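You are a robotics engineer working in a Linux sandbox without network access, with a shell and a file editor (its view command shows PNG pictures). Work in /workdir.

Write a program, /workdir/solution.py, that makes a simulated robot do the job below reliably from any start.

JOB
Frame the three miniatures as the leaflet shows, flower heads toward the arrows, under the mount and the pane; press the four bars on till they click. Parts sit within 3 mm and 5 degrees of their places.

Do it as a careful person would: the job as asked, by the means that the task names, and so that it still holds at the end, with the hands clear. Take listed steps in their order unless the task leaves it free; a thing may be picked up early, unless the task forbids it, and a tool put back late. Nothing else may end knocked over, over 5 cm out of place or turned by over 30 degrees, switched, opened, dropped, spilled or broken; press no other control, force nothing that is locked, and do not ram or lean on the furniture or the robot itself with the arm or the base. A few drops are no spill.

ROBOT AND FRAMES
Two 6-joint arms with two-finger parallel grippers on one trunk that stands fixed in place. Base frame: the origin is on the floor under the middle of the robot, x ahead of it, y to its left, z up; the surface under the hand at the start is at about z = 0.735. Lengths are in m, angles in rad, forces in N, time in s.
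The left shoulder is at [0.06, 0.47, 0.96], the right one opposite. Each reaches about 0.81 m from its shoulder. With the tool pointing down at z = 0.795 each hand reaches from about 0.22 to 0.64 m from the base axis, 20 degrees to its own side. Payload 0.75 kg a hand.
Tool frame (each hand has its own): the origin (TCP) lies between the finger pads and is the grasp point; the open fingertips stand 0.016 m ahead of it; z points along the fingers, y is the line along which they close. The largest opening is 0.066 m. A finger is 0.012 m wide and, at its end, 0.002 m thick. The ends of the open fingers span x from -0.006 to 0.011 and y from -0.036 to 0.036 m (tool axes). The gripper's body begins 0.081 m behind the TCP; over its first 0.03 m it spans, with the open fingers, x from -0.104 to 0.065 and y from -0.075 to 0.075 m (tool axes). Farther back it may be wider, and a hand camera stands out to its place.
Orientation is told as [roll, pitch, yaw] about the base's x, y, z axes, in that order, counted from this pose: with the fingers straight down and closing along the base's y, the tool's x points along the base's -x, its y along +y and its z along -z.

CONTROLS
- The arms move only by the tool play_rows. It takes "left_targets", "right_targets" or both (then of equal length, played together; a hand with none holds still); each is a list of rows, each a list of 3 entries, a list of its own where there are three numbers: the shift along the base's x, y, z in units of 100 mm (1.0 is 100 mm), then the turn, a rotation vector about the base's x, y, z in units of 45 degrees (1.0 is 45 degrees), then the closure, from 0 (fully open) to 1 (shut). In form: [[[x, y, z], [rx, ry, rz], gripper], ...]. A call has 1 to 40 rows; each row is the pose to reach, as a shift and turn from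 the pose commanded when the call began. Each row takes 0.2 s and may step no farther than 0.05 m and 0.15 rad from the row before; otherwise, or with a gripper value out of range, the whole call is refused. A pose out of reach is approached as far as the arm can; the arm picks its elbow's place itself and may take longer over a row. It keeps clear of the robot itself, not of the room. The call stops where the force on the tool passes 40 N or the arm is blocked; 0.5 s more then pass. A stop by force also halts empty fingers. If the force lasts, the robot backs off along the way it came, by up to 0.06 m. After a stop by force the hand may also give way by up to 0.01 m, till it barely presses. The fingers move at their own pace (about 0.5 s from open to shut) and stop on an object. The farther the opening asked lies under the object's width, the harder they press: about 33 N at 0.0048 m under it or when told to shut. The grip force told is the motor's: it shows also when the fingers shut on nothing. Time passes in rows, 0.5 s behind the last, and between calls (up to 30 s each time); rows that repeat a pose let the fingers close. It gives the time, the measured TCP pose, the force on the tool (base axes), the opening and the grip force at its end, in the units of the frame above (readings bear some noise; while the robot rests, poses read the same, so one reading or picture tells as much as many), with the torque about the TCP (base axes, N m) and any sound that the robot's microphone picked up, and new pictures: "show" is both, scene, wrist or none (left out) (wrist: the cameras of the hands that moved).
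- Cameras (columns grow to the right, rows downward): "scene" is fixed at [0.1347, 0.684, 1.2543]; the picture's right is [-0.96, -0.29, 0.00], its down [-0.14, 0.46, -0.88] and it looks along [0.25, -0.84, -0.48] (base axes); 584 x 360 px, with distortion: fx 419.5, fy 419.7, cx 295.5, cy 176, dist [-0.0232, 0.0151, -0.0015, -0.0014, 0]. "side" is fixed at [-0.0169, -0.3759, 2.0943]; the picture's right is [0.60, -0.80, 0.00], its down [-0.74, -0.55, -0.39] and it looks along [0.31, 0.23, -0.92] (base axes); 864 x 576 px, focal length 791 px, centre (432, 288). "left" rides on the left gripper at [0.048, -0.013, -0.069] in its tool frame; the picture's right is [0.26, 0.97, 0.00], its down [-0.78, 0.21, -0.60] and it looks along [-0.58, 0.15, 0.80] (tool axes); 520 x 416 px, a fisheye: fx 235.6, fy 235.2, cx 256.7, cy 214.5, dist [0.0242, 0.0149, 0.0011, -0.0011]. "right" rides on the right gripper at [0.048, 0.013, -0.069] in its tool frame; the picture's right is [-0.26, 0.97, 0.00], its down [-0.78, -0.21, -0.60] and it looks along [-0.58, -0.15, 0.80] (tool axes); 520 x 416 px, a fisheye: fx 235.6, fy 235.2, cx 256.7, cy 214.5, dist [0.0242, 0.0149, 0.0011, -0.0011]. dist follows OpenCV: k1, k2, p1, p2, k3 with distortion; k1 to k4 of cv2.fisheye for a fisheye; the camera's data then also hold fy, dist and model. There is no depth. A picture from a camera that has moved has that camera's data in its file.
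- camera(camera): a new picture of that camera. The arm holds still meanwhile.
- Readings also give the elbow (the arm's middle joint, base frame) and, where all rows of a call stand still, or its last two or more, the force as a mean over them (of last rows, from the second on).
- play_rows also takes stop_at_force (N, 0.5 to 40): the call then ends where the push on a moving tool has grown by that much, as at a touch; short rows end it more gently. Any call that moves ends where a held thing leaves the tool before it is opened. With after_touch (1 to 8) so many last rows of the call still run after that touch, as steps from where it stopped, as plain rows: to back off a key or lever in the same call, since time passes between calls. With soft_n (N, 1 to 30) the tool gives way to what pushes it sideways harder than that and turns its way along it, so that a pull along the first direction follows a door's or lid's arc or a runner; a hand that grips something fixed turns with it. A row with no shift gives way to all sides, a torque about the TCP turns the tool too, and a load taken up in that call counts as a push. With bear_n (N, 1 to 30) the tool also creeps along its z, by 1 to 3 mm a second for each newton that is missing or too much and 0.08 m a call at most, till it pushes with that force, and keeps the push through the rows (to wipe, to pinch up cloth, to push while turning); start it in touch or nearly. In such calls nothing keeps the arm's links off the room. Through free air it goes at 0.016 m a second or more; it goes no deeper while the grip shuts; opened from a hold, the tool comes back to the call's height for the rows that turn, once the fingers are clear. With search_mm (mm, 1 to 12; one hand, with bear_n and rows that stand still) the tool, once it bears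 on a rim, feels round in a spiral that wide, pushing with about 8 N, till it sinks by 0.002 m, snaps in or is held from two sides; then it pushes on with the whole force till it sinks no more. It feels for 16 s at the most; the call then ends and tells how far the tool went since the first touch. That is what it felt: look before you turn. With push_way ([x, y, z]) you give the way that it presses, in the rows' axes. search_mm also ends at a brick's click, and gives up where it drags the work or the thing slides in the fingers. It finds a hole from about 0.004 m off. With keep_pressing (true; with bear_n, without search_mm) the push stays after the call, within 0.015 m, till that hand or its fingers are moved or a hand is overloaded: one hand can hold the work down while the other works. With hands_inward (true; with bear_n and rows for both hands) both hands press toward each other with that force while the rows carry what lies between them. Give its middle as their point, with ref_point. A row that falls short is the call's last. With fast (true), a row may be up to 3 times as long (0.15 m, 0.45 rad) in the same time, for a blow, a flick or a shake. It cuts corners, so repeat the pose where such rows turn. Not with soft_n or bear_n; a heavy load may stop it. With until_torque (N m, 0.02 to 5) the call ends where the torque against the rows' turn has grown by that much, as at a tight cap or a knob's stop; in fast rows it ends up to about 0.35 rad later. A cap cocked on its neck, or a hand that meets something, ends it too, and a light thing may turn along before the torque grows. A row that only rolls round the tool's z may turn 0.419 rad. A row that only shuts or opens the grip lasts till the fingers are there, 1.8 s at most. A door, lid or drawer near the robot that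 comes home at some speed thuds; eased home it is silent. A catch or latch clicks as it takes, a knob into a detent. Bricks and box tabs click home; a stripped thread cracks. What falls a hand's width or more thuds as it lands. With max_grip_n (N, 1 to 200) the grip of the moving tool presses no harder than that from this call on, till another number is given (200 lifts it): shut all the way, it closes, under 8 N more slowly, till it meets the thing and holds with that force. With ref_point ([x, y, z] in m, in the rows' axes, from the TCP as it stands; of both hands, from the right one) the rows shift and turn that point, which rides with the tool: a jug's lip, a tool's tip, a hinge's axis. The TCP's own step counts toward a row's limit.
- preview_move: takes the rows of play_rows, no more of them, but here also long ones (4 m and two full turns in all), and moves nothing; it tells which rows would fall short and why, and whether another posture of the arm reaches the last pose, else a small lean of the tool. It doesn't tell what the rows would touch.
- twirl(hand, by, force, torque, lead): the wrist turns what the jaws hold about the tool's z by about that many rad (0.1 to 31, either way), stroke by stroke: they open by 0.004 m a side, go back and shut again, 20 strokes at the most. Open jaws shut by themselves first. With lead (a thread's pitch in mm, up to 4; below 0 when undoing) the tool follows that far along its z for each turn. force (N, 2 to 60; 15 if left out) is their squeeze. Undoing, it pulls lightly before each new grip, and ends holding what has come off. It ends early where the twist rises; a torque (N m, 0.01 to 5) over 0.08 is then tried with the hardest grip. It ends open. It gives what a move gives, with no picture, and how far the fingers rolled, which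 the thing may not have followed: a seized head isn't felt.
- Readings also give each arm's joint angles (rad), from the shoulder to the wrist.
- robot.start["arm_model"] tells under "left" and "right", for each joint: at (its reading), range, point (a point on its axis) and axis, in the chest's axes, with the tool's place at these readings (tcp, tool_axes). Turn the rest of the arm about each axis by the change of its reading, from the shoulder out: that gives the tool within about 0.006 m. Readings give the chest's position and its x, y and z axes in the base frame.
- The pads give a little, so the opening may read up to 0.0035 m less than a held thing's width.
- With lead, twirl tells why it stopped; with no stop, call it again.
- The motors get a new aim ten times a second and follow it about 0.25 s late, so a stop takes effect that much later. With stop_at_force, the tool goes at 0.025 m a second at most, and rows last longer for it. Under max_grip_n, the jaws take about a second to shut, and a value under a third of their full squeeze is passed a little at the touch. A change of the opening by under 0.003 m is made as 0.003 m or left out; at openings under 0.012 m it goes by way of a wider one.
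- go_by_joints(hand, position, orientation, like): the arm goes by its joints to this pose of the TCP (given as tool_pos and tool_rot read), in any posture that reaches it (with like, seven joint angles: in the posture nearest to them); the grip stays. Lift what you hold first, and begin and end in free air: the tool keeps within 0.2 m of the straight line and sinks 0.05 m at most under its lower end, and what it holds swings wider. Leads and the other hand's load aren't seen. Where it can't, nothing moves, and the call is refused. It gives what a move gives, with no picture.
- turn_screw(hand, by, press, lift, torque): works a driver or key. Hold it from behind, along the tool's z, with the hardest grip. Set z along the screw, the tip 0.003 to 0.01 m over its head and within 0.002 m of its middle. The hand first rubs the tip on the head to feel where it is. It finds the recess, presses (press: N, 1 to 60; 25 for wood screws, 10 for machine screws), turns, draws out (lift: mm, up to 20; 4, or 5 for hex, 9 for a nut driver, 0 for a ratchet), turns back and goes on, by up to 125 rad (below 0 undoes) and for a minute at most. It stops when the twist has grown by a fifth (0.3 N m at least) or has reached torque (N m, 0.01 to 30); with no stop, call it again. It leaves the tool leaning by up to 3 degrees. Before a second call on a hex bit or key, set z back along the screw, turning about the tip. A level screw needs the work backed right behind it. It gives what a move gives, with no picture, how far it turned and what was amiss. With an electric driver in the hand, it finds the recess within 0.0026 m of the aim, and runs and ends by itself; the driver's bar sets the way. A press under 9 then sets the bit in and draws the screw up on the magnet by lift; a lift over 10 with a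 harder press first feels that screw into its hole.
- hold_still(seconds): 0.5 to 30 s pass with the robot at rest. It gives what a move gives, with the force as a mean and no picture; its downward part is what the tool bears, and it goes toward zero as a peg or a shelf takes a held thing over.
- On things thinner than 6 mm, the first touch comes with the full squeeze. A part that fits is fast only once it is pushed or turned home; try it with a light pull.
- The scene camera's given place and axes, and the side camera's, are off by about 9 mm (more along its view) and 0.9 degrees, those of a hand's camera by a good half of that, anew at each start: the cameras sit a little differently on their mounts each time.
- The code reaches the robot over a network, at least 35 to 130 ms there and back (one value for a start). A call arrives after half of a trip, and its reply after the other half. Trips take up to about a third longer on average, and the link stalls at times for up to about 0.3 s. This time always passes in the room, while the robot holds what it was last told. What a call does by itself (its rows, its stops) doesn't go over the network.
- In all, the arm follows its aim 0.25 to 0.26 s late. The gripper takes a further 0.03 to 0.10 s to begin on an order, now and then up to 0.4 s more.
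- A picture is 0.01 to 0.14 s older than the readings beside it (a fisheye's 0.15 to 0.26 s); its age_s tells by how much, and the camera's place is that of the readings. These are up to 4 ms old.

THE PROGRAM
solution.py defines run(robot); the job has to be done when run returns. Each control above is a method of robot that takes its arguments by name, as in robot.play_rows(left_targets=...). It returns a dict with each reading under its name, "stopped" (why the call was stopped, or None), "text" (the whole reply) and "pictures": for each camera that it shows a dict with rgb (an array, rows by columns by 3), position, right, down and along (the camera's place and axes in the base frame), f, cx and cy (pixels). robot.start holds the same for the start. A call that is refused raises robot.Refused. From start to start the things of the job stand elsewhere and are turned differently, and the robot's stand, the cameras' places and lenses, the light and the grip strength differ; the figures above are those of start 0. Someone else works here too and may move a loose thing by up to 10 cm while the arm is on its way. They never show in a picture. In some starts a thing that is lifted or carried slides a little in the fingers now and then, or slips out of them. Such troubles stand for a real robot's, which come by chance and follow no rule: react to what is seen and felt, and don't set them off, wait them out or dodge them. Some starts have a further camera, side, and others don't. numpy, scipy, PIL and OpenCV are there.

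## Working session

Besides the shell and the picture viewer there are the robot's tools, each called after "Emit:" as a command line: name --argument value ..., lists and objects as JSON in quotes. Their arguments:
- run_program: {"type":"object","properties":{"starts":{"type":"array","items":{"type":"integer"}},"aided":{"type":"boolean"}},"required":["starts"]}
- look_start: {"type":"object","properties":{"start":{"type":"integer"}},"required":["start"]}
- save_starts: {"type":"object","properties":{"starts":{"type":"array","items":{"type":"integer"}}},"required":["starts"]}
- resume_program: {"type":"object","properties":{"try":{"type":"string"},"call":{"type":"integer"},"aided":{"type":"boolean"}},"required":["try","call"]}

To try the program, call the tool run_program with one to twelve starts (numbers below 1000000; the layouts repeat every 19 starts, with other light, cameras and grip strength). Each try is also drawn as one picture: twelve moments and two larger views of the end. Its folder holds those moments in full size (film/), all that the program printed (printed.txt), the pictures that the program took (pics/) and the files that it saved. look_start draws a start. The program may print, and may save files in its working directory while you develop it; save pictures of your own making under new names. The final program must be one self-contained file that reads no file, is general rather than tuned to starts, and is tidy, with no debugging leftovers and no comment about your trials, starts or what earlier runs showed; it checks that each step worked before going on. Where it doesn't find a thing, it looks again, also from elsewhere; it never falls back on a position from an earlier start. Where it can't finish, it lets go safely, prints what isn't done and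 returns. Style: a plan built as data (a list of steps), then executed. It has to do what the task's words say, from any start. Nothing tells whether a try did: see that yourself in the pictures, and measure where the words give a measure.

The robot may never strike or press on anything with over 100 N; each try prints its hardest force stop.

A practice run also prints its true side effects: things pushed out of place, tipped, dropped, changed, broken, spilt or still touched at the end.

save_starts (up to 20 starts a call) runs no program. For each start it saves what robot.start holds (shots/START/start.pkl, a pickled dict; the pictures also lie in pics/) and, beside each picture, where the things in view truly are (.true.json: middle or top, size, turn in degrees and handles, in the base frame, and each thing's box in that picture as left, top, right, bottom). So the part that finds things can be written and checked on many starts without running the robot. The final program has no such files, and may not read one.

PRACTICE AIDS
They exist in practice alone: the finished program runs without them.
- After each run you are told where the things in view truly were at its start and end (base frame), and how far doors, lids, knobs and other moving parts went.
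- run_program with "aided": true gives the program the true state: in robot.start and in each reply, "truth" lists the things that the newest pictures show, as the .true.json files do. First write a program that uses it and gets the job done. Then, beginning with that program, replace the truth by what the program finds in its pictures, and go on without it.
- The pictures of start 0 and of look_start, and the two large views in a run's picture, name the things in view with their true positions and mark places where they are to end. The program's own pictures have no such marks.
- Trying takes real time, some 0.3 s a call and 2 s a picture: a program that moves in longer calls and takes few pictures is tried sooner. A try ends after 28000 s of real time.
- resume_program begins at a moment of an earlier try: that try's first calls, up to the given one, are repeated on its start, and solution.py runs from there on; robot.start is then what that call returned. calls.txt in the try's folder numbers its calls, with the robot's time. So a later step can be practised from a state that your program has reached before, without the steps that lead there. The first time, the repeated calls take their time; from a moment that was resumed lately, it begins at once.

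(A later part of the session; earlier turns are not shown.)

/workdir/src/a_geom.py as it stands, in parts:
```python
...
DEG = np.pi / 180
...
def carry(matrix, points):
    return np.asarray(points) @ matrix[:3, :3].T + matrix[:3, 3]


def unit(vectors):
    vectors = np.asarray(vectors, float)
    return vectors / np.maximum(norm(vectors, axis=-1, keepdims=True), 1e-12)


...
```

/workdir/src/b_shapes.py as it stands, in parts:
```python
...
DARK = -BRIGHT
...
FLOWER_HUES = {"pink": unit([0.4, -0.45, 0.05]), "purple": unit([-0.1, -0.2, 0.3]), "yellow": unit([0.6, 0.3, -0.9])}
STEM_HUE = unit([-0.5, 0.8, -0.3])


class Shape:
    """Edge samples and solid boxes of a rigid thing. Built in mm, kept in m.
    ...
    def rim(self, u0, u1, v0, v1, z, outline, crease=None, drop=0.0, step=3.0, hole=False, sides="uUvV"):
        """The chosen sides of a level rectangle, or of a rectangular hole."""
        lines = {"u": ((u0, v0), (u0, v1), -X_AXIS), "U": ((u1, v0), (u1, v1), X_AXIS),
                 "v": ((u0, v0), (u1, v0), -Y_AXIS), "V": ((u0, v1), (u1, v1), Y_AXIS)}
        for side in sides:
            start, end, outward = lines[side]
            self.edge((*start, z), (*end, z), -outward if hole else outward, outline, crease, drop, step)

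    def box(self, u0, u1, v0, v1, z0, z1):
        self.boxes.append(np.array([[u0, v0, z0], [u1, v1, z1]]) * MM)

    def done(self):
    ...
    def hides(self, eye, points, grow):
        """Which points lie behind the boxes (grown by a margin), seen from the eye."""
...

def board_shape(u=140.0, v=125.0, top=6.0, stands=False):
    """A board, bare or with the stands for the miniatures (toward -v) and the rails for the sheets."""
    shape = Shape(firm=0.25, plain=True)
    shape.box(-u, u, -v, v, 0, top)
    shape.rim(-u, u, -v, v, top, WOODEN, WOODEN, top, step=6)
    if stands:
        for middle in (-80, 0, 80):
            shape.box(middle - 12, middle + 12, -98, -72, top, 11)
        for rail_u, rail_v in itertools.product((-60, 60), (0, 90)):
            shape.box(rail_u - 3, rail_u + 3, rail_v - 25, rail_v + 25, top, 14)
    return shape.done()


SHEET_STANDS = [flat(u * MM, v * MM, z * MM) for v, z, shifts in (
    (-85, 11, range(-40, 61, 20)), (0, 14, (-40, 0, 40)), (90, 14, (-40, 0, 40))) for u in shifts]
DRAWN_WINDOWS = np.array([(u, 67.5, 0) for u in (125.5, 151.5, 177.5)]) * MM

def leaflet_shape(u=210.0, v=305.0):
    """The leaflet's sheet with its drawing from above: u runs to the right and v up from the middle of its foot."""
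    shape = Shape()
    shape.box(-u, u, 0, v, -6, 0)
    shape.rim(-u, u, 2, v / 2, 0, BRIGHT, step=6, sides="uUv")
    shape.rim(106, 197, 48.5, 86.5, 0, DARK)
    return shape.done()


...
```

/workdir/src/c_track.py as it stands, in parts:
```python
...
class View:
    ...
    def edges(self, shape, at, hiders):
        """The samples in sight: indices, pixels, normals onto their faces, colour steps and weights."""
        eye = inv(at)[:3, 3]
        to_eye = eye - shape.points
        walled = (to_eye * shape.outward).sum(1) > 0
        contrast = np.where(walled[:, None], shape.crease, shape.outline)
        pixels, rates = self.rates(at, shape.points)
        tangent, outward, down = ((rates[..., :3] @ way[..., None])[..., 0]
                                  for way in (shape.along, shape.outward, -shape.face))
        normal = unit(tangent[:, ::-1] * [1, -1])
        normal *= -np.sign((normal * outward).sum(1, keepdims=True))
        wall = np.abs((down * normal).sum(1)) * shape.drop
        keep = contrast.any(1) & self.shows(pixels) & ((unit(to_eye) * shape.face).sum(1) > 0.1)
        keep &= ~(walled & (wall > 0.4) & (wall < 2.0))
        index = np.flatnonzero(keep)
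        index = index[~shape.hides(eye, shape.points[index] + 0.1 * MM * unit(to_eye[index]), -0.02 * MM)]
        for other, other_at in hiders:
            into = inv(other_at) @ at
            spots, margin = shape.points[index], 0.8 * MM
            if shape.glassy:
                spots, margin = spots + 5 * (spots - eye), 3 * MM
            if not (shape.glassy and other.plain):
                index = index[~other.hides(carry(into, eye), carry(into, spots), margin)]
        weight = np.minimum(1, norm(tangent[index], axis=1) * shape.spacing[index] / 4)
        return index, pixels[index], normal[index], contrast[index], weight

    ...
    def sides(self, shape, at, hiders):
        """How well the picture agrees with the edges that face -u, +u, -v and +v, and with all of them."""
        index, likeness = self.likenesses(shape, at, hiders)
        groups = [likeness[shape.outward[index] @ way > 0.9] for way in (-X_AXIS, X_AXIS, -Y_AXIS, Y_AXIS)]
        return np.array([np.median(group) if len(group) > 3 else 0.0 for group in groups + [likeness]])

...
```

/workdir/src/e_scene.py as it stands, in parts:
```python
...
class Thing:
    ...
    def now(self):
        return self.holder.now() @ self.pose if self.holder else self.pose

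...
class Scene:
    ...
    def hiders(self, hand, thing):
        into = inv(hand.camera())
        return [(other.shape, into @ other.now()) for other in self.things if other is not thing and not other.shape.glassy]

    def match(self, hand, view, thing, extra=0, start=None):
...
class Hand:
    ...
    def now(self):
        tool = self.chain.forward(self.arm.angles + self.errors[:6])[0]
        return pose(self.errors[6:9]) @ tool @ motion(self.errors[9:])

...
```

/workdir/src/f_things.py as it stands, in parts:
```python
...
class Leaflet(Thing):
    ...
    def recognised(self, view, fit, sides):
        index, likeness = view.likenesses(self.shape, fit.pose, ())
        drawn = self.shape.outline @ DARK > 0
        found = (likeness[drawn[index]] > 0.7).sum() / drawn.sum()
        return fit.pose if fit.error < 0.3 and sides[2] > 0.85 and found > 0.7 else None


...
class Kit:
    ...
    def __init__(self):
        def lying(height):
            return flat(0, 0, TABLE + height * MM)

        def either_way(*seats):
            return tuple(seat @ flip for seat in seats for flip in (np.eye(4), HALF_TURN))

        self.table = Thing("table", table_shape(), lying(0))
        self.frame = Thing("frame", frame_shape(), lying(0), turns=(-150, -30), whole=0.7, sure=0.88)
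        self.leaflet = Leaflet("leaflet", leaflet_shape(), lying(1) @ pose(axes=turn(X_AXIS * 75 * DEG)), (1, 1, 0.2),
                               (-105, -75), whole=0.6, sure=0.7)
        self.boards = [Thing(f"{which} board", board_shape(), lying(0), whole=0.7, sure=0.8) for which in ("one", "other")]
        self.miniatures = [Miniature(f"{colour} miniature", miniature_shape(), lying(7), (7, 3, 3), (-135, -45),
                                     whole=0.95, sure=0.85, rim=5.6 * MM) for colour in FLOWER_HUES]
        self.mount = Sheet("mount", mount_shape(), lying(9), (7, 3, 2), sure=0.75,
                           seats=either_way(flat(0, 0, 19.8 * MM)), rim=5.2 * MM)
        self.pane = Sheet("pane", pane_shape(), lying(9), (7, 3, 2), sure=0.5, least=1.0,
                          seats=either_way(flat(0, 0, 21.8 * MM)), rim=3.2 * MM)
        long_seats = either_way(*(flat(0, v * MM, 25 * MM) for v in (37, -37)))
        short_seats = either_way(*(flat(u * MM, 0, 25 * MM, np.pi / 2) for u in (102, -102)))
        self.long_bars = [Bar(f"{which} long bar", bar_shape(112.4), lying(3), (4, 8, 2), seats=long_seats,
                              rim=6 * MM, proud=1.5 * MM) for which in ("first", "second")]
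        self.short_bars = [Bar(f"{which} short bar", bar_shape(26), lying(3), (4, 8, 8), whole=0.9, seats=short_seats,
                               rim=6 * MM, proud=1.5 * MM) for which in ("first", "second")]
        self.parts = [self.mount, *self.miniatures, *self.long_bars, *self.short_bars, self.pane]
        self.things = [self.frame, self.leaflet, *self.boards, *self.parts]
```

```bash
cd /workdir; grep -h -i -E "out of reach|left the tool|stopped|heard" runs/*/printed.txt | cut -c1-420 | sort | uniq -c | sort -rn | head -20; ls runs/009_start1 | head -30; tail -5 runs/009_start1/calls.txt | cut -c1-300; cat w/x4.py
```

```text
      3    >> left hand out of reach, approached as far as the arm can: row 1 (row 1: the arm would meet the robot's body; short by 0.032 m and 0.035 rad)
      2 {'stopped': None, 'text': 'every row is in reach', 'every row is in reach': '', 'truth': [{'name': 'triple picture frame', 'centre': [0.412, -0.073, 0.751], 'size': [0.225, 0.095, 0.031], 'yaw': -91.0, 'tilt': 0, 'foot_top_z': [0.735, 0.766]}, {'name': 'pink cosmos miniature', 'centre': [0.31, 0.134, 0.749], 'size': [0.042, 0.042, 0.006], 'yaw': -94.0, 'tilt': 0, 'foot_top_z': [0.746, 0.752]}, {'name': 'purple agapan
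      2    >> left hand out of reach, approached as far as the arm can: row 1 (row 1: the arm would meet the robot's body; short by 0.031 m and 0.035 rad)
      2    >> left hand out of reach, approached as far as the arm can: row 1 (row 1: the arm would meet the robot's body; short by 0.029 m and 0.017 rad)
      1 {'stopped': None, 'text': 'right hand would fall short: row 10, 11, 12, 13, 14, 15, 16 (row 10: joint 2 at its end (1 is at the shoulder); short by 0.025 m and 0.0 rad; no clear posture reaches the last pose from here)', 'right hand would fall short': 'row 10, 11, 12, 13, 14, 15, 16 (row 10: joint 2 at its end (1 is at the shoulder); short by 0.025 m and 0.0 rad; no clear posture reaches the last pose from here)', 't
      1 {'stopped': None, 'text': "right hand would fall short: row 10, 11, 12 (row 10: the arm would meet the robot's body; short by 0.006 m and 0.035 rad; no clear posture reaches the last pose from here)", 'right hand would fall short': "row 10, 11, 12 (row 10: the arm would meet the robot's body; short by 0.006 m and 0.035 rad; no clear posture reaches the last pose from here)", 'truth': [{'name': 'triple picture frame',
      1 dict_keys(['stopped', 'text', 'taken', 'truth', 'pictures'])
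      1 dict_keys(['stopped', 'text', 't', 'left_tool_pos', 'left_tool_rot', 'left_contact_force', 'left_wrist_torque', 'left_grip_width', 'left_finger_force', 'left_joint angles', 'left_elbow', 'right_tool_pos', 'right_tool_rot', 'right_contact_force', 'right_wrist_torque', 'right_grip_width', 'right_finger_force', 'right_joint angles', 'right_elbow', "left joints allow a turn about the tool's z of", 'chest position', 'ches
      1 TROUBLE the left hand was stopped: stopped in row 1 (left hand): the held thing left the tool; the commanded pose is now the measured one
      1 CART 10 [ 0.3  1.5 -1.3] [ 0.6 -0.3 -0.1] | ['heard: snap'] [-0.2, -0.8, 14.0]
      1 15 [ 301.5 -102.1  750.2] [-0. -0.  0.  0. -0. -0.] [1.1, 1.5, -0.6] [0.2, -0.07, -0.03] stopped in row 2 (right hand): the force on the tool passed its limit at 51 N (the readings are from after the stop); the commanded pose is now the measured one
      1    >> stopped in row 1 (left hand): the held thing left the tool; the commanded pose is now the measured one
      1    >> left hand out of reach, approached as far as the arm can: row 5 (row 5: the arm is stretched; short by 0.012 m and 0.017 rad)
      1    >> left hand out of reach, approached as far as the arm can: row 17 (row 17: the arm would meet the robot's body; short by 0.016 m and 0.105 rad)
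      1    >> left hand out of reach, approached as far as the arm can: row 1 (row 1: the arm would meet the robot's body; short by 0.041 m and 0.035 rad)
      1    >> left hand out of reach, approached as far as the arm can: row 1 (row 1: the arm would meet the robot's body; short by 0.037 m and 0.035 rad)
      1    >> left hand out of reach, approached as far as the arm can: row 1 (row 1: the arm would meet the robot's body; short by 0.034 m and 0.017 rad)
      1    >> left hand out of reach, approached as far as the arm can: row 1 (row 1: the arm would meet the robot's body; short by 0.033 m and 0.035 rad)
      1    >> left hand out of reach, approached as far as the arm can: row 1 (row 1: the arm would meet the robot's body; short by 0.032 m and 0.017 rad)
      1    >> left hand out of reach, approached as far as the arm can: row 1 (row 1: the arm would meet the robot's body; short by 0.03 m and 0.017 rad)
L001.jpg
L002.jpg
L003.jpg
L004.jpg
L005.jpg
L006.jpg
L007.jpg
L008.jpg
L009.jpg
L010.jpg
L011.jpg
L012.jpg
L013.jpg
L014.jpg
L015.jpg
L016.jpg
L017.jpg
L018.jpg
L019.jpg
L020.jpg
L021.jpg
L022.jpg
L023.jpg
L024.jpg
L025.jpg
L026.jpg
L027.jpg
L028.jpg
L029.jpg
L030.jpg
324 178.7 s play_rows
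325 179.6 s play_rows
326 181.9 s play_rows
327 183.2 s play_rows
328 189.2 s play_rows
_nudge=Worker.nudge
def nudge(self,hand,goal,points,free=True):
    a=hand.arm.angles.copy(); e0=(carry(hand.now(),points)-carry(goal,points))*1e3; _nudge(self,hand,goal,points,free); e=(carry(hand.now(),points)-carry(goal,points))*1e3
    print('      n %.1f/%.1f -> %.1f/%.1f'%(abs(e0[:,:2]).max(),e0[:,2].mean(),abs(e[:,:2]).max(),e[:,2].mean()),(hand.arm.angles-a)*1e3)
Worker.nudge=nudge
def bear(w,h,forces):
    for f in forces:
        p0=h.now(); r=w.robot.play_rows(**{h.side+'_targets':[[[0,0,0],[0,0,0],h.arm.closure]]*8},bear_n=f,push_way=[0,0,-1]); h.arm.take(r)
        print('BEAR',f,gap(p0,h.now())[:3]*1e3,'|',[l for l in r['text'].split('\n') if not re.match(r'(left|right|chest|t:)',l)],r[h.side+'_contact_force'])
        h.arm.aim=h.arm.aim_for(h.arm.angles,np.zeros(6)); h.arm.trail_doubt[:6,:6]+=spread(8,1)
        w.scene.loosen(DBG['part'],spread([.3,.2,1],[.5,.5,.2])); w.scene.loosen(FR,spread([1,1,0],[0,0,.3])); w.look(h)
        if 'click' in r['text']: break
def cart(w,h,depths):
    a0=h.arm.aim; p0=h.now()
    for d in depths:
        ok=h.arm.play([raised(a0,-(d-2)*MM),raised(a0,-d*MM),raised(a0,-d*MM)]); r=h.arm.reply
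        print('CART',d,gap(p0,h.now())[:3]*1e3,gap(p0,h.now())[3:]/DEG,'|',[l for l in r['text'].split('\n') if not re.match(r'(left|right|chest|t:)',l)],r[h.side+'_contact_force'])
        if 'click' in r['text'] or not ok: break
    if ok: h.arm.play([a0])
    w.scene.loosen(DBG['part'],spread([.3,.2,1],[.5,.5,.2])); w.scene.loosen(FR,spread([1,1,0],[0,0,.3])); w.look(h)
def tips(w,h,p,u,how):
    g=DBG['leg'].grip; yaw=heading(h.now()); ax=leaning_down(yaw,0)
    at=lambda z: pose(carry(p.now(),[u,0,.0132+z])-ax@FINGERTIPS,ax)
    h.arm.closure=1-.004/FULL_OPENING; w.steer(h,at(.02)); w.look(h); pts=np.array([[.02,0,0],[-.02,.02,0],[-.02,-.02,0]])+FINGERTIPS
    w.settle(h,at(.003),pts,1*MM,1.5*MM); w.nudge(h,at(-.002),pts,False); w.look(h); print('tip z',(carry(inv(FR.now())@h.now(),FINGERTIPS))*1e3); how(); print('tip z',(carry(inv(FR.now())@h.now(),FINGERTIPS))*1e3)
    w.steer(h,at(.03),False); w.steer(h,at(.04)); w.look(h)
import re
def run(robot):
    global FR
    w=Worker(robot); w.robot=robot; T=things_from_truth(w,robot.start['truth']); fr=FR=T['frame']
    print(np.round(w.left.chain.ranges,2).tolist(),w.left.chain.hand_length)
    for h,yaw in((w.left,-90),(w.right,90)):
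        w.park(w.left if h is w.right else w.right)
        s=np.sign(h.chain.shoulder[1]); c=fr.pose[:3,3]
        for dx,dy,z,y in((-.05,.15,.93,0),(0,.1,.87,yaw)):
            w.travel(h,pose((c[0]+dx,c[1]+dy*s,z),leaning_down(y*DEG))); w.look(h)
    for k,n in enumerate(('long2','long1','short2','short1')):
        p=T[n]; p.proud=.0015; leg=best_leg(w.scene,p,p.now(),fr,p.seats())
        if not leg.hand: print('no leg',n); continue
        h=leg.hand
        try:
            w.pick(p,leg); w.lay(p,leg,p.rim)
            if k==0: cart(w,h,(4,7,10,13,16)); w.release(p,leg)
            if k==1: w.release(p,leg); tips(w,h,p,0,lambda:cart(w,h,(4,7,10,13,16)))
            if k==2: w.release(p,leg); tips(w,h,p,0,lambda:cart(w,h,(4,7,10,13,16)))
            if k==3: bear(w,h,(8,16,24,30)); w.release(p,leg)
        except Trouble as e: print('TROUBLE',e); break
    w.park(w.left); w.park(w.right)
```

```bash
cd /workdir; python3 - <<'P'
import re
def sub(f,a,b,n=1):
    s=open(f).read(); assert s.count(a)>=1,(f,a); open(f,'w').write(s.replace(a,b) if n==0 else s.replace(a,b,n))
f='src/b_shapes.py'
sub(f,'STEM_HUE = unit([-0.5, 0.8, -0.3])\n','')
sub(f,'shape.rim(106, 197, 48.5, 86.5, 0, DARK)','shape.rim(105.6, 197, 46.8, 86.2, 0, DARK)')
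sub(f,'(u, 67.5, 0)','(u, 66.5, 0)')
sub(f,'(-85, 11, range(-40, 61, 20)), (0, 14, (-40, 0, 40)), (90, 14, (-40, 0, 40)))','(-85, 11, (-40, 0, 40)), (0, 14, (-25, 0, 25)), (90, 14, (-25, 0, 25)))')
sub(f,'''def board_shape(''','''def trunk_shape():
    """The robot's own platform and the columns of its arms, in the base frame."""
    shape = Shape(plain=True)
    shape.box(0, 176, -800, 800, 0, 817)
    for side in (-470, 470):
        shape.box(0, 167, side - 112, side + 112, 0, 1100)
    return shape.done()


def board_shape(''')
f='src/c_track.py'
sub(f,'''            if not (shape.glassy and other.plain):
                index = index[~other.hides(carry(into, eye), carry(into, spots), margin)]
''','''            index = index[~other.hides(carry(into, eye), carry(into, spots), margin)]
''')
f='src/e_scene.py'
sub(f,'''        return [(other.shape, into @ other.now()) for other in self.things if other is not thing and not other.shape.glassy]''','''        return [(other.shape, into @ other.now()) for other in self.things
                if not (other is thing or other.shape.glassy or other.shape.plain)]''')
f='src/f_things.py'
sub(f,'fit.error < 0.3 and sides[2] > 0.85','fit.error < 0.36 and sides[2] > 0.5')
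sub(f,'X_AXIS * 75 * DEG','X_AXIS * 75.5 * DEG')
P
export OMP_NUM_THREADS=1 OPENBLAS_NUM_THREADS=1; (python3 w/f6.py 20 21 22 24 > /tmp/o1 2>&1 &  python3 w/f6.py 26 30 34 35 38 > /tmp/o2 2>&1; wait); cat /tmp/o1 /tmp/o2
```

```text
== 20 |4 frame leafl mount pink yello flong fshort sshort |0 oboard purpl |3 oboard |1 slong pane |2 |5 !pane:0.54 |7 |6 |8 |9   40s             
== 21 |4 frame leafl mount pink purpl yello fshort sshort |0 oboard oboard |3 |1 pane |2 |5 |7 flong slong |6 |8 |9   42s             
== 22 |4 frame leafl purpl yello fshort |0 oboard oboard mount pink pane |3 |1 |2 |5 flong slong sshort |7 |6 |8 |9   44s             
== 24 |4 frame leafl oboard oboard mount pink yello fshort |0 purpl |3 |1 pane |2 |5 flong |7 slong sshort |6 |8 |9   51s             
== 26 |4 |0 frame pink yello fshort sshort |3 oboard oboard mount purpl pane |1 flong |2 |5 leafl slong |7 |6 |8 |9   40s         flong(-39,0,0.6 z5)    
== 30 |4 frame leafl purpl fshort |0 oboard oboard mount pink yello pane |3 |1 |2 |5 flong |7 slong sshort |6 |8 |9   46s             
== 34 |4 |0 frame oboard oboard pink purpl yello flong fshort |3 mount |1 leafl pane |2 |5 sshort |7 slong |6 |8 |9   46s             
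== 35 |4 frame |0 oboard oboard pink pane |3 purpl |1 mount yello |2 |5 leafl fshort sshort |7 flong |6 slong |8 |9   58s             
== 38 |4 frame leafl pink purpl yello fshort |0 oboard oboard mount pane |3 |1 |2 |5 flong slong |7 sshort |6 |8 |9   47s             
```

```bash
cd /workdir; python3 --version; grep -n "==" runs/007_start1/printed.txt | head -40; awk '/== lay pane/,/== pick long/' runs/007_start1/printed.txt | cut -c1-220 | head -60; cat w/x3.py; tail -30 runs/007_start1/printed.txt | cut -c1-250
```

```text
Python 3.13.15
5:== pick pink left cost 0.3 grip [-6.5  0.  17.2] lean 10 on frame
18:== lay pink left cost 0.3 grip [-6.5  0.  17.2] lean 10 on frame
31:== release pink left cost 0.3 grip [-6.5  0.  17.2] lean 10 on frame
34:== pick purple left cost 1.6 grip [-7.   0.  16.6] lean 20 on frame
47:== lay purple left cost 1.6 grip [-7.   0.  16.6] lean 20 on frame
60:== release purple left cost 1.6 grip [-7.   0.  16.6] lean 20 on frame
63:== pick yellow left cost 4.7 grip [-7.3  0.  15.7] lean 30 on frame
76:== lay yellow left cost 4.7 grip [-7.3  0.  15.7] lean 30 on frame
95:== release yellow left cost 4.7 grip [-7.3  0.  15.7] lean 30 on frame
98:== pick mount left cost 1.2 grip [-63.5   0.   13. ] lean 10 on frame
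111:== lay mount left cost 1.2 grip [-63.5   0.   13. ] lean 10 on frame
124:== release mount left cost 1.2 grip [-63.5   0.   13. ] lean 10 on frame
127:== pick pane left cost 1.2 grip [-63.5   0.   13. ] lean 10 on frame
140:== lay pane left cost 1.2 grip [-63.5   0.   13. ] lean 10 on frame
225:== release pane left cost 1.2 grip [-63.5   0.   13. ] lean 10 on frame
228:== pick long2 right cost 0.8 grip [-46.5   0.   19. ] lean 10 on frame
241:== lay long2 right cost 0.8 grip [-46.5   0.   19. ] lean 10 on frame
326:== release long2 right cost 0.8 grip [-46.5   0.   19. ] lean 10 on frame
329:== pick short2 right cost 0.0 grip [ 3.8  0.  19. ] lean 0 on frame
342:== lay short2 right cost 0.0 grip [ 3.8  0.  19. ] lean 0 on frame
379:== release short2 right cost 0.0 grip [ 3.8  0.  19. ] lean 0 on frame
== lay pane left cost 1.2 grip [-63.5   0.   13. ] lean 10 on frame
 L66 t=196 frame:160/1.00 boardp:45/1.00 mount!:51/0.39 long2:26/0.96 pane:82/0.66
     held [-0.7 -0.4  0.9] [-0.9  0.3  1. ]     part [-1.5 -0.2 42.8] [-0.3  0.1  0.1] F [-0.3  0.4  3.9] w 59.1
 L67 t=198 frame:152/0.99 boardp:37/1.00 mount!:44/0.34 long2:14/1.00 pane:107/0.85
     held [-0.7 -0.4  0.8] [-1.   0.3  1. ]     part [-0.3  0.4 16.2] [-0.2  0.2 -0.1] F [ 3.4 -2.8  4.1] w 59.1
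 L68 t=202 frame:154/0.99 boardp:35/1.00 mount!:39/0.42(1.3mm,0.4d) long2:11/0.90 pane:80/0.64
     held [-0.6 -0.4  0.8] [-0.9  0.3  1. ]     part [ 0.9 -1.6  7.3] [-0.2  0.1 -0.1] F [-3.3  3.1 -5.8] w 59.1
 L69 t=204 frame:113/0.74 boardp:33/1.00 mount!:44/0.55 pane:102/0.81
     held [-0.6 -0.4  1.4] [-0.9  0.9  1.1]     part [ 1.3 -0.   3.8] [ 0.1  0.4 -0.1] F [-0.1 -0.7  2.8] w 59.1
 L70 t=205 frame:146/0.95 boardp:31/1.00 mount:43/0.55 long2:13/1.00 pane:70/0.57
     held [-0.8 -0.6  1.4] [-0.8  0.7  1.1]     part [ 2.2 -0.   3.3] [ 0.1 -0.3 -0. ] F [ 7.5 -7.4  9.7] w 59.1
 L71 t=207 frame:146/0.95 boardp:31/1.00 mount!:39/0.49 long2:12/0.92 pane:72/0.58
     held [-1.  -0.7  1.5] [-0.8  0.6  1.2]     part [2.4 0.1 3.8] [ 0.1 -0.6  0.1] F [ 9.1 -9.   9.2] w 59.1
 L72 t=208 frame:147/0.95 boardp:32/1.00 mount!:40/0.51 long2:12/0.92 pane:79/0.63
     held [-1.  -0.8  1.4] [-1.1  0.5  1.2]     part [ 2.4 -0.   4. ] [ 0.3 -0.7  0.2] F [-4.9  5.2  5.2] w 59.1
 L73 t=209 frame:148/0.96 boardp:32/1.00 mount!:40/0.51 long2:13/1.00 pane:81/0.65
     held [-0.9 -0.8  1.3] [-1.2  0.3  1.2]     part [ 2.3 -0.1  4. ] [ 0.4 -0.8  0.3] F [-2.7  3.1  4.3] w 59.1
 L74 t=211 frame:148/0.96 boardp:32/1.00 mount!:41/0.52 long2:13/1.00 pane:77/0.62
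     held [-0.9 -0.8  1.2] [-1.3  0.2  1.2]     part [ 2.3 -0.   4. ] [ 0.4 -0.8  0.3] F [-6.7  7.1  5.2] w 59.1
 L75 t=212 frame:151/0.98 boardp:32/1.00 mount!:42/0.53 long2:13/1.00 pane:74/0.60
     held [-0.9 -0.9  1.2] [-1.5  0.3  1.2]     part [ 2.3 -0.2  3.3] [ 0.3 -0.4  0.2] F [-11.   11.1   4.8] w 58.9
 L76 t=214 frame:139/0.90 boardp:34/1.00 mount!:37/0.39 long2!:8/1.00 pane:90/0.73
     held [-0.8 -0.9  1.1] [-1.5  0.2  1.3]     part [-0.  -0.3  7. ] [-0.2  0.1  0.2] F [ 1.5 -2.1 -6.2] w 58.9
 L77 t=215 frame:141/0.94 boardp:33/1.00 mount!:41/0.52 long2!:7/1.00 pane:81/0.66
     held [-0.5 -0.8  0.4] [-1.5 -0.2  1.2]     part [-1.2 -1.   3.6] [-0.  -0.3 -0.3] F [-1.9  1.1  2.7] w 58.9
 L78 t=217 frame:146/0.97 boardp:34/1.00 mount:44/0.57 long2!:7/1.00 pane!:48/0.45
     held [-0.5 -0.8  0.4] [-1.5 -0.2  1.2]     part [-0.2 -0.5  1.8] [0.1 0.  0.2] F [-11.2  14.6   3.3] w 58.9
 L79 t=218 frame:148/0.97 boardp:34/1.00 mount!:41/0.48 long2!:7/0.88 pane:74/0.64
     held [-0.5 -1.1  0.3] [-1.4 -0.7  1.3]     part [ 1.5 -0.2  2.4] [-0.1 -0.6  0.3] F [-13.2  14.6   5.8] w 59.1
 L80 t=219 frame:143/0.94 boardp:33/1.00 mount!:43/0.49 long2!:8/1.00 pane!:51/0.48
     held [-0.5 -1.1  0.3] [-1.4 -0.7  1.3]     part [1.6 0.  1.9] [-0.1 -0.2  0.1] F [-12.2  14.7   6.1] w 59.1
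 L81 t=221 frame:143/0.94 boardp:33/1.00 mount!:42/0.49 long2!:8/1.00 pane!:53/0.53
     held [-0.5 -1.1  0.3] [-1.4 -0.7  1.3]     part [1.5 0.  1.7] [-0.  -0.3  0.2] F [ 6.9 -6.1 11.2] w 59.1
 L82 t=222 frame:144/0.95 boardp:33/1.00 mount!:45/0.54 long2!:8/1.00 pane!:57/0.53
     held [-0.5 -1.1  0.3] [-1.4 -0.7  1.3]     part [1.5 0.1 1.9] [ 0.  -0.4  0.2] F [ 7.5 -7.3 11.9] w 59.1
 L83 t=224 frame:139/0.91 boardp:33/1.00 mount!:43/0.49 long2!:8/1.00 pane:70/0.61
     held [-0.6 -1.5  0.3] [-1.3 -0.9  1.4]     part [ 1.6 -0.3  2.6] [-0.2 -0.7  0.3] F [-10.6  13.7   4.6] w 58.9
 L84 t=230 frame:146/0.95 boardp:35/1.00 mount!:41/0.45 long2!:7/0.88 pane:68/0.55
     held [-0.6 -1.3  0.3] [-1.4 -0.8  1.3]     part [ 0.2 -0.1  6.8] [0.2 0.2 0.1] F [-1.8  2.4  3.8] w 58.9
 L85 t=231 frame:150/0.99 boardp:35/1.00 mount!:40/0.51 long2!:8/1.00 pane:82/0.66
     held [-0.8 -1.2  0.6] [-1.7 -0.4  1.2]     part [ 0.2 -2.   3.1] [-0.   0.4  0.1] F [ 4.  -5.1  6.8] w 58.9
 L86 t=232 frame:148/0.96 boardp:33/1.00 long2:13/1.00 pane:103/0.83
     held [-0.7 -1.1  1.2] [-1.7  0.5  1.2]     part [ 1.3 -0.9  3.7] [ 0.   0.4 -0.1] F [ 1.1 -1.7  9. ] w 58.9
 L87 t=234 frame:143/0.92 boardp:33/1.00 long2:14/1.00 pane:97/0.77
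     held [-0.5 -1.   1.5] [-1.8  0.9  1.1]     part [ 1.3 -0.3  4.5] [ 0.  -0.1  0.1] F [ 5.4 -5.5 13.4] w 58.9
 L88 t=235 frame:143/0.92 boardp:33/1.00 mount!:3/0.03 long2:14/1.00 pane:103/0.82
     held [-0.2 -1.   1.4] [-1.9  0.9  1. ]     part [ 1.1 -0.4  4.4] [ 0.1 -0.1 -0.1] F [ 1.2 -1.2 10.5] w 58.9
 L89 t=236 frame:143/0.92 boardp:32/1.00 mount!:4/0.04 long2:14/1.00 pane:104/0.83
     held [-0.  -0.9  1.2] [-1.9  0.8  1. ]     part [ 0.9 -0.5  4.2] [ 0.2 -0.2 -0.1] F [-3.3  1.4  8.6] w 58.9
 L90 t=238 frame:139/0.90 boardp:33/1.00 long2:14/1.00 pane:105/0.84
     held [ 0.1 -1.   1.2] [-1.9  0.9  1. ]     part [ 1.  -0.4  4.3] [ 0.2 -0.1 -0.2] F [-11.6  13.6   6.6] w 58.9
 L91 t=239 frame:139/0.90 boardp:32/1.00 long2:14/0.94 pane:102/0.82
     held [ 0.2 -1.   1.4] [-1.9  1.   1. ]     part [ 1.1 -0.2  4.5] [ 0.  -0.2 -0.1] F [-8.6 10.7  7.1] w 58.9
 L92 t=246 frame:144/0.91 boardp:34/1.00 long2:18/1.00 pane:83/0.67
     held [ 0.2 -1.   1.3] [-1.9  1.   0.9]     part [ 1.3 -1.2  7.9] [ 0.1 -0.  -0.1] F [-8.8 10.7  1.8] w 58.9
 L93 t=248 frame:152/0.98 boardp:33/1.00 long2:14/0.94 pane:98/0.77
     held [ 0.4 -0.9  0.7] [-2.   0.2  0.9]     part [ 0.8 -1.5  5.2] [ 0.1 -0.7 -0.2] F [ 3.6 -3.2  4. ] w 58.9
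 L94 t=249 frame:143/0.92 boardp:33/1.00 long2:16/0.94 pane:104/0.83
     held [ 0.4 -1.   1.7] [-2.   1.   0.9]     part [2.1 0.3 4.7] [-0.1  0.2 -0. ] F [-12.4  13.4   5.9] w 58.9
 L95 t=250 frame:142/0.92 boardp:33/1.00 long2:16/0.94 pane:102/0.82
def run(robot):
    w=Worker(robot); T=things_from_truth(w,robot.start['truth']); fr=T['frame']
    for h,yaw in((w.left,-90),(w.right,90)):
        w.park(w.left if h is w.right else w.right)
        s=np.sign(h.chain.shoulder[1]); c=fr.pose[:3,3]
        for dx,dy,z,y in((-.05,.15,.93,0),(0,.1,.87,yaw)):
            w.travel(h,pose((c[0]+dx,c[1]+dy*s,z),leaning_down(y*DEG))); w.look(h)
    for n in('pink','purple','yellow','mount','pane','long2','short2'):
        p=T[n]; leg=best_leg(w.scene,p,p.now(),fr,p.seats())
        if not leg.hand: print('no leg',n); continue
        try: w.pick(p,leg); w.lay(p,leg,p.rim)
        except Trouble as e: print('TROUBLE',e); break
     held [ 1.2 -0.2  1.4] [-0.5  0.5 -0. ]     part [0.  0.6 2.6] [-0.1 -0.1  0.1] F [-6.2 -7.1  4. ] w 20.2
 L169 t=413 frame!:32/0.47 boardf:27/1.00 mount:113/0.73 long2:74/0.68 long1:94/0.86 short2:66/0.69 pane!:13/0.25
     held [ 1.1 -0.2  1.4] [-0.5  0.7 -0.1]     part [0.6 1.2 1.9] [ 0.3 -0.2 -0. ] F [-3.3 -3.  10.2] w 20.2
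 L170 t=414 frame!:34/0.50 boardf:27/1.00 mount:110/0.69 long2:73/0.68 long1:100/0.90 short2:68/0.71 pane!:12/0.22
     held [ 1.1 -0.2  1.4] [-0.5  0.8 -0.1]     part [0.7 1.3 2. ] [ 0.3 -0.2 -0.1] F [-10.5  -8.5   6.3] w 20.2
 L171 t=416 frame!:33/0.49 boardf:27/1.00 mount:111/0.69 long2:72/0.67 long1:98/0.89 short2:66/0.69 pane!:8/0.17
     held [ 1.1 -0.1  1.4] [-0.5  1.  -0.1]     part [0.7 1.3 1.8] [ 0.3 -0.3 -0. ] F [-3.7 -2.4  8.9] w 20.2
 L172 t=418 frame!:31/0.46 boardf:27/1.00 mount:110/0.68 long2:71/0.67 long1:97/0.87 short2:68/0.71 pane!:8/0.16
     held [ 1.1 -0.1  1.4] [-0.5  1.1 -0.1]     part [0.7 0.9 1.8] [ 0.  -0.2  0. ] F [-8.6 -6.2  9.1] w 20.2
 L173 t=419 frame:38/0.56 boardf:27/1.00 mount:110/0.69 long2:72/0.68 long1:100/0.90 short2:67/0.70 pane!:9/0.17
     held [ 1.1 -0.1  1.4] [-0.5  1.2 -0.1]     part [0.8 1.  1.9] [ 0.  -0.4  0.1] F [-4.8 -3.9 10.1] w 20.2
 L174 t=423 frame:42/0.58 boardf:29/1.00 mount!:67/0.45 long2:80/0.68 long1:113/0.94 short2:64/0.67 pane!:6/0.12
     held [ 1.1 -0.1  1.4] [-0.6  1.2 -0.1]     part [ 0.3 -0.6  9. ] [-0.2  0.3 -0.1] F [ 7.6  7.2 -6.3] w 20.2
 L175 t=424 frame:42/0.61 boardf:28/1.00 mount:94/0.60 long2:71/0.67 long1:110/0.94 short2:69/0.72 pane!:8/0.14
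     held [ 1.1 -0.1  1.4] [-0.6  1.3 -0.1]     part [-0.6 -0.2  4.6] [ 0.1  0.1 -0. ] F [2.4 1.7 5.2] w 20.2
 L176 t=426 frame:40/0.61 boardf:26/0.97 mount:104/0.65 long2:67/0.64 long1:106/0.93 short2:68/0.71 pane!:10/0.19
     held [ 1.1 -0.1  1.4] [-0.6  1.4 -0.1]     part [0.6 0.3 2. ] [ 0.  -0.2 -0. ] F [-7.  -7.3  6.5] w 20.2
 L177 t=427 frame:44/0.65 boardf:27/1.00 mount:101/0.63 long2:68/0.63 long1:100/0.90 short2:63/0.71 pane!:16/0.30
     held [ 1.1 -0.1  1.3] [-0.7  1.5 -0.2]     part [1.1 0.5 1.5] [ 0.4 -0.4 -0. ] F [-6.8 -5.7 12. ] w 20.2
 L178 t=429 frame:42/0.62 boardf:27/1.00 mount:108/0.67 long2:72/0.68 long1:100/0.90 short2:67/0.76 pane!:11/0.20
     held [ 1.1 -0.1  1.3] [-0.8  1.6 -0.2]     part [1.1 0.6 1.7] [ 0.2 -0.5 -0. ] F [-6.3 -6.   6.6] w 20.2
 L179 t=430 frame:45/0.66 boardf:27/1.00 mount:110/0.69 long2:70/0.66 long1:98/0.88 short2:64/0.77 pane!:8/0.15
     held [ 1.1 -0.1  1.3] [-0.9  1.6 -0.2]     part [1.1 0.6 1.6] [ 0.1 -0.5 -0. ] F [-5.6 -6.1  6.7] w 20.2
 L180 t=431 frame:45/0.66 boardf:27/1.00 mount:106/0.67 long2:71/0.66 long1:99/0.89 short2:69/0.83 pane!:10/0.18
     held [ 1.1 -0.1  1.3] [-1.1  1.7 -0.2]     part [1.1 0.5 1.7] [ 0.1 -0.3 -0. ] F [-3.8 -2.6  8.6] w 20.2
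 L181 t=433 frame:45/0.66 boardf:27/1.00 mount:108/0.67 long2:70/0.66 long1:103/0.93 short2:69/0.83 pane!:13/0.24
     held [ 1.2 -0.1  1.2] [-1.3  1.8 -0.2]     part [1.2 0.4 1.4] [-0.  -0.4  0. ] F [4.7 4.8 8.8] w 20.2
== release short2 right cost 0.0 grip [ 3.8  0.  19. ] lean 0 on frame
 L182 t=436 frame!:43/0.47 boardf:43/1.00 mount:108/0.64 long2:171/0.82 long1:137/1.00 short2:99/0.94 pane!:6/0.09
     part [0.5 0.1 1. ] [ 0.3 -0.6  0.2] F [ 2.3  1.1 -8.6] w 28.3
```

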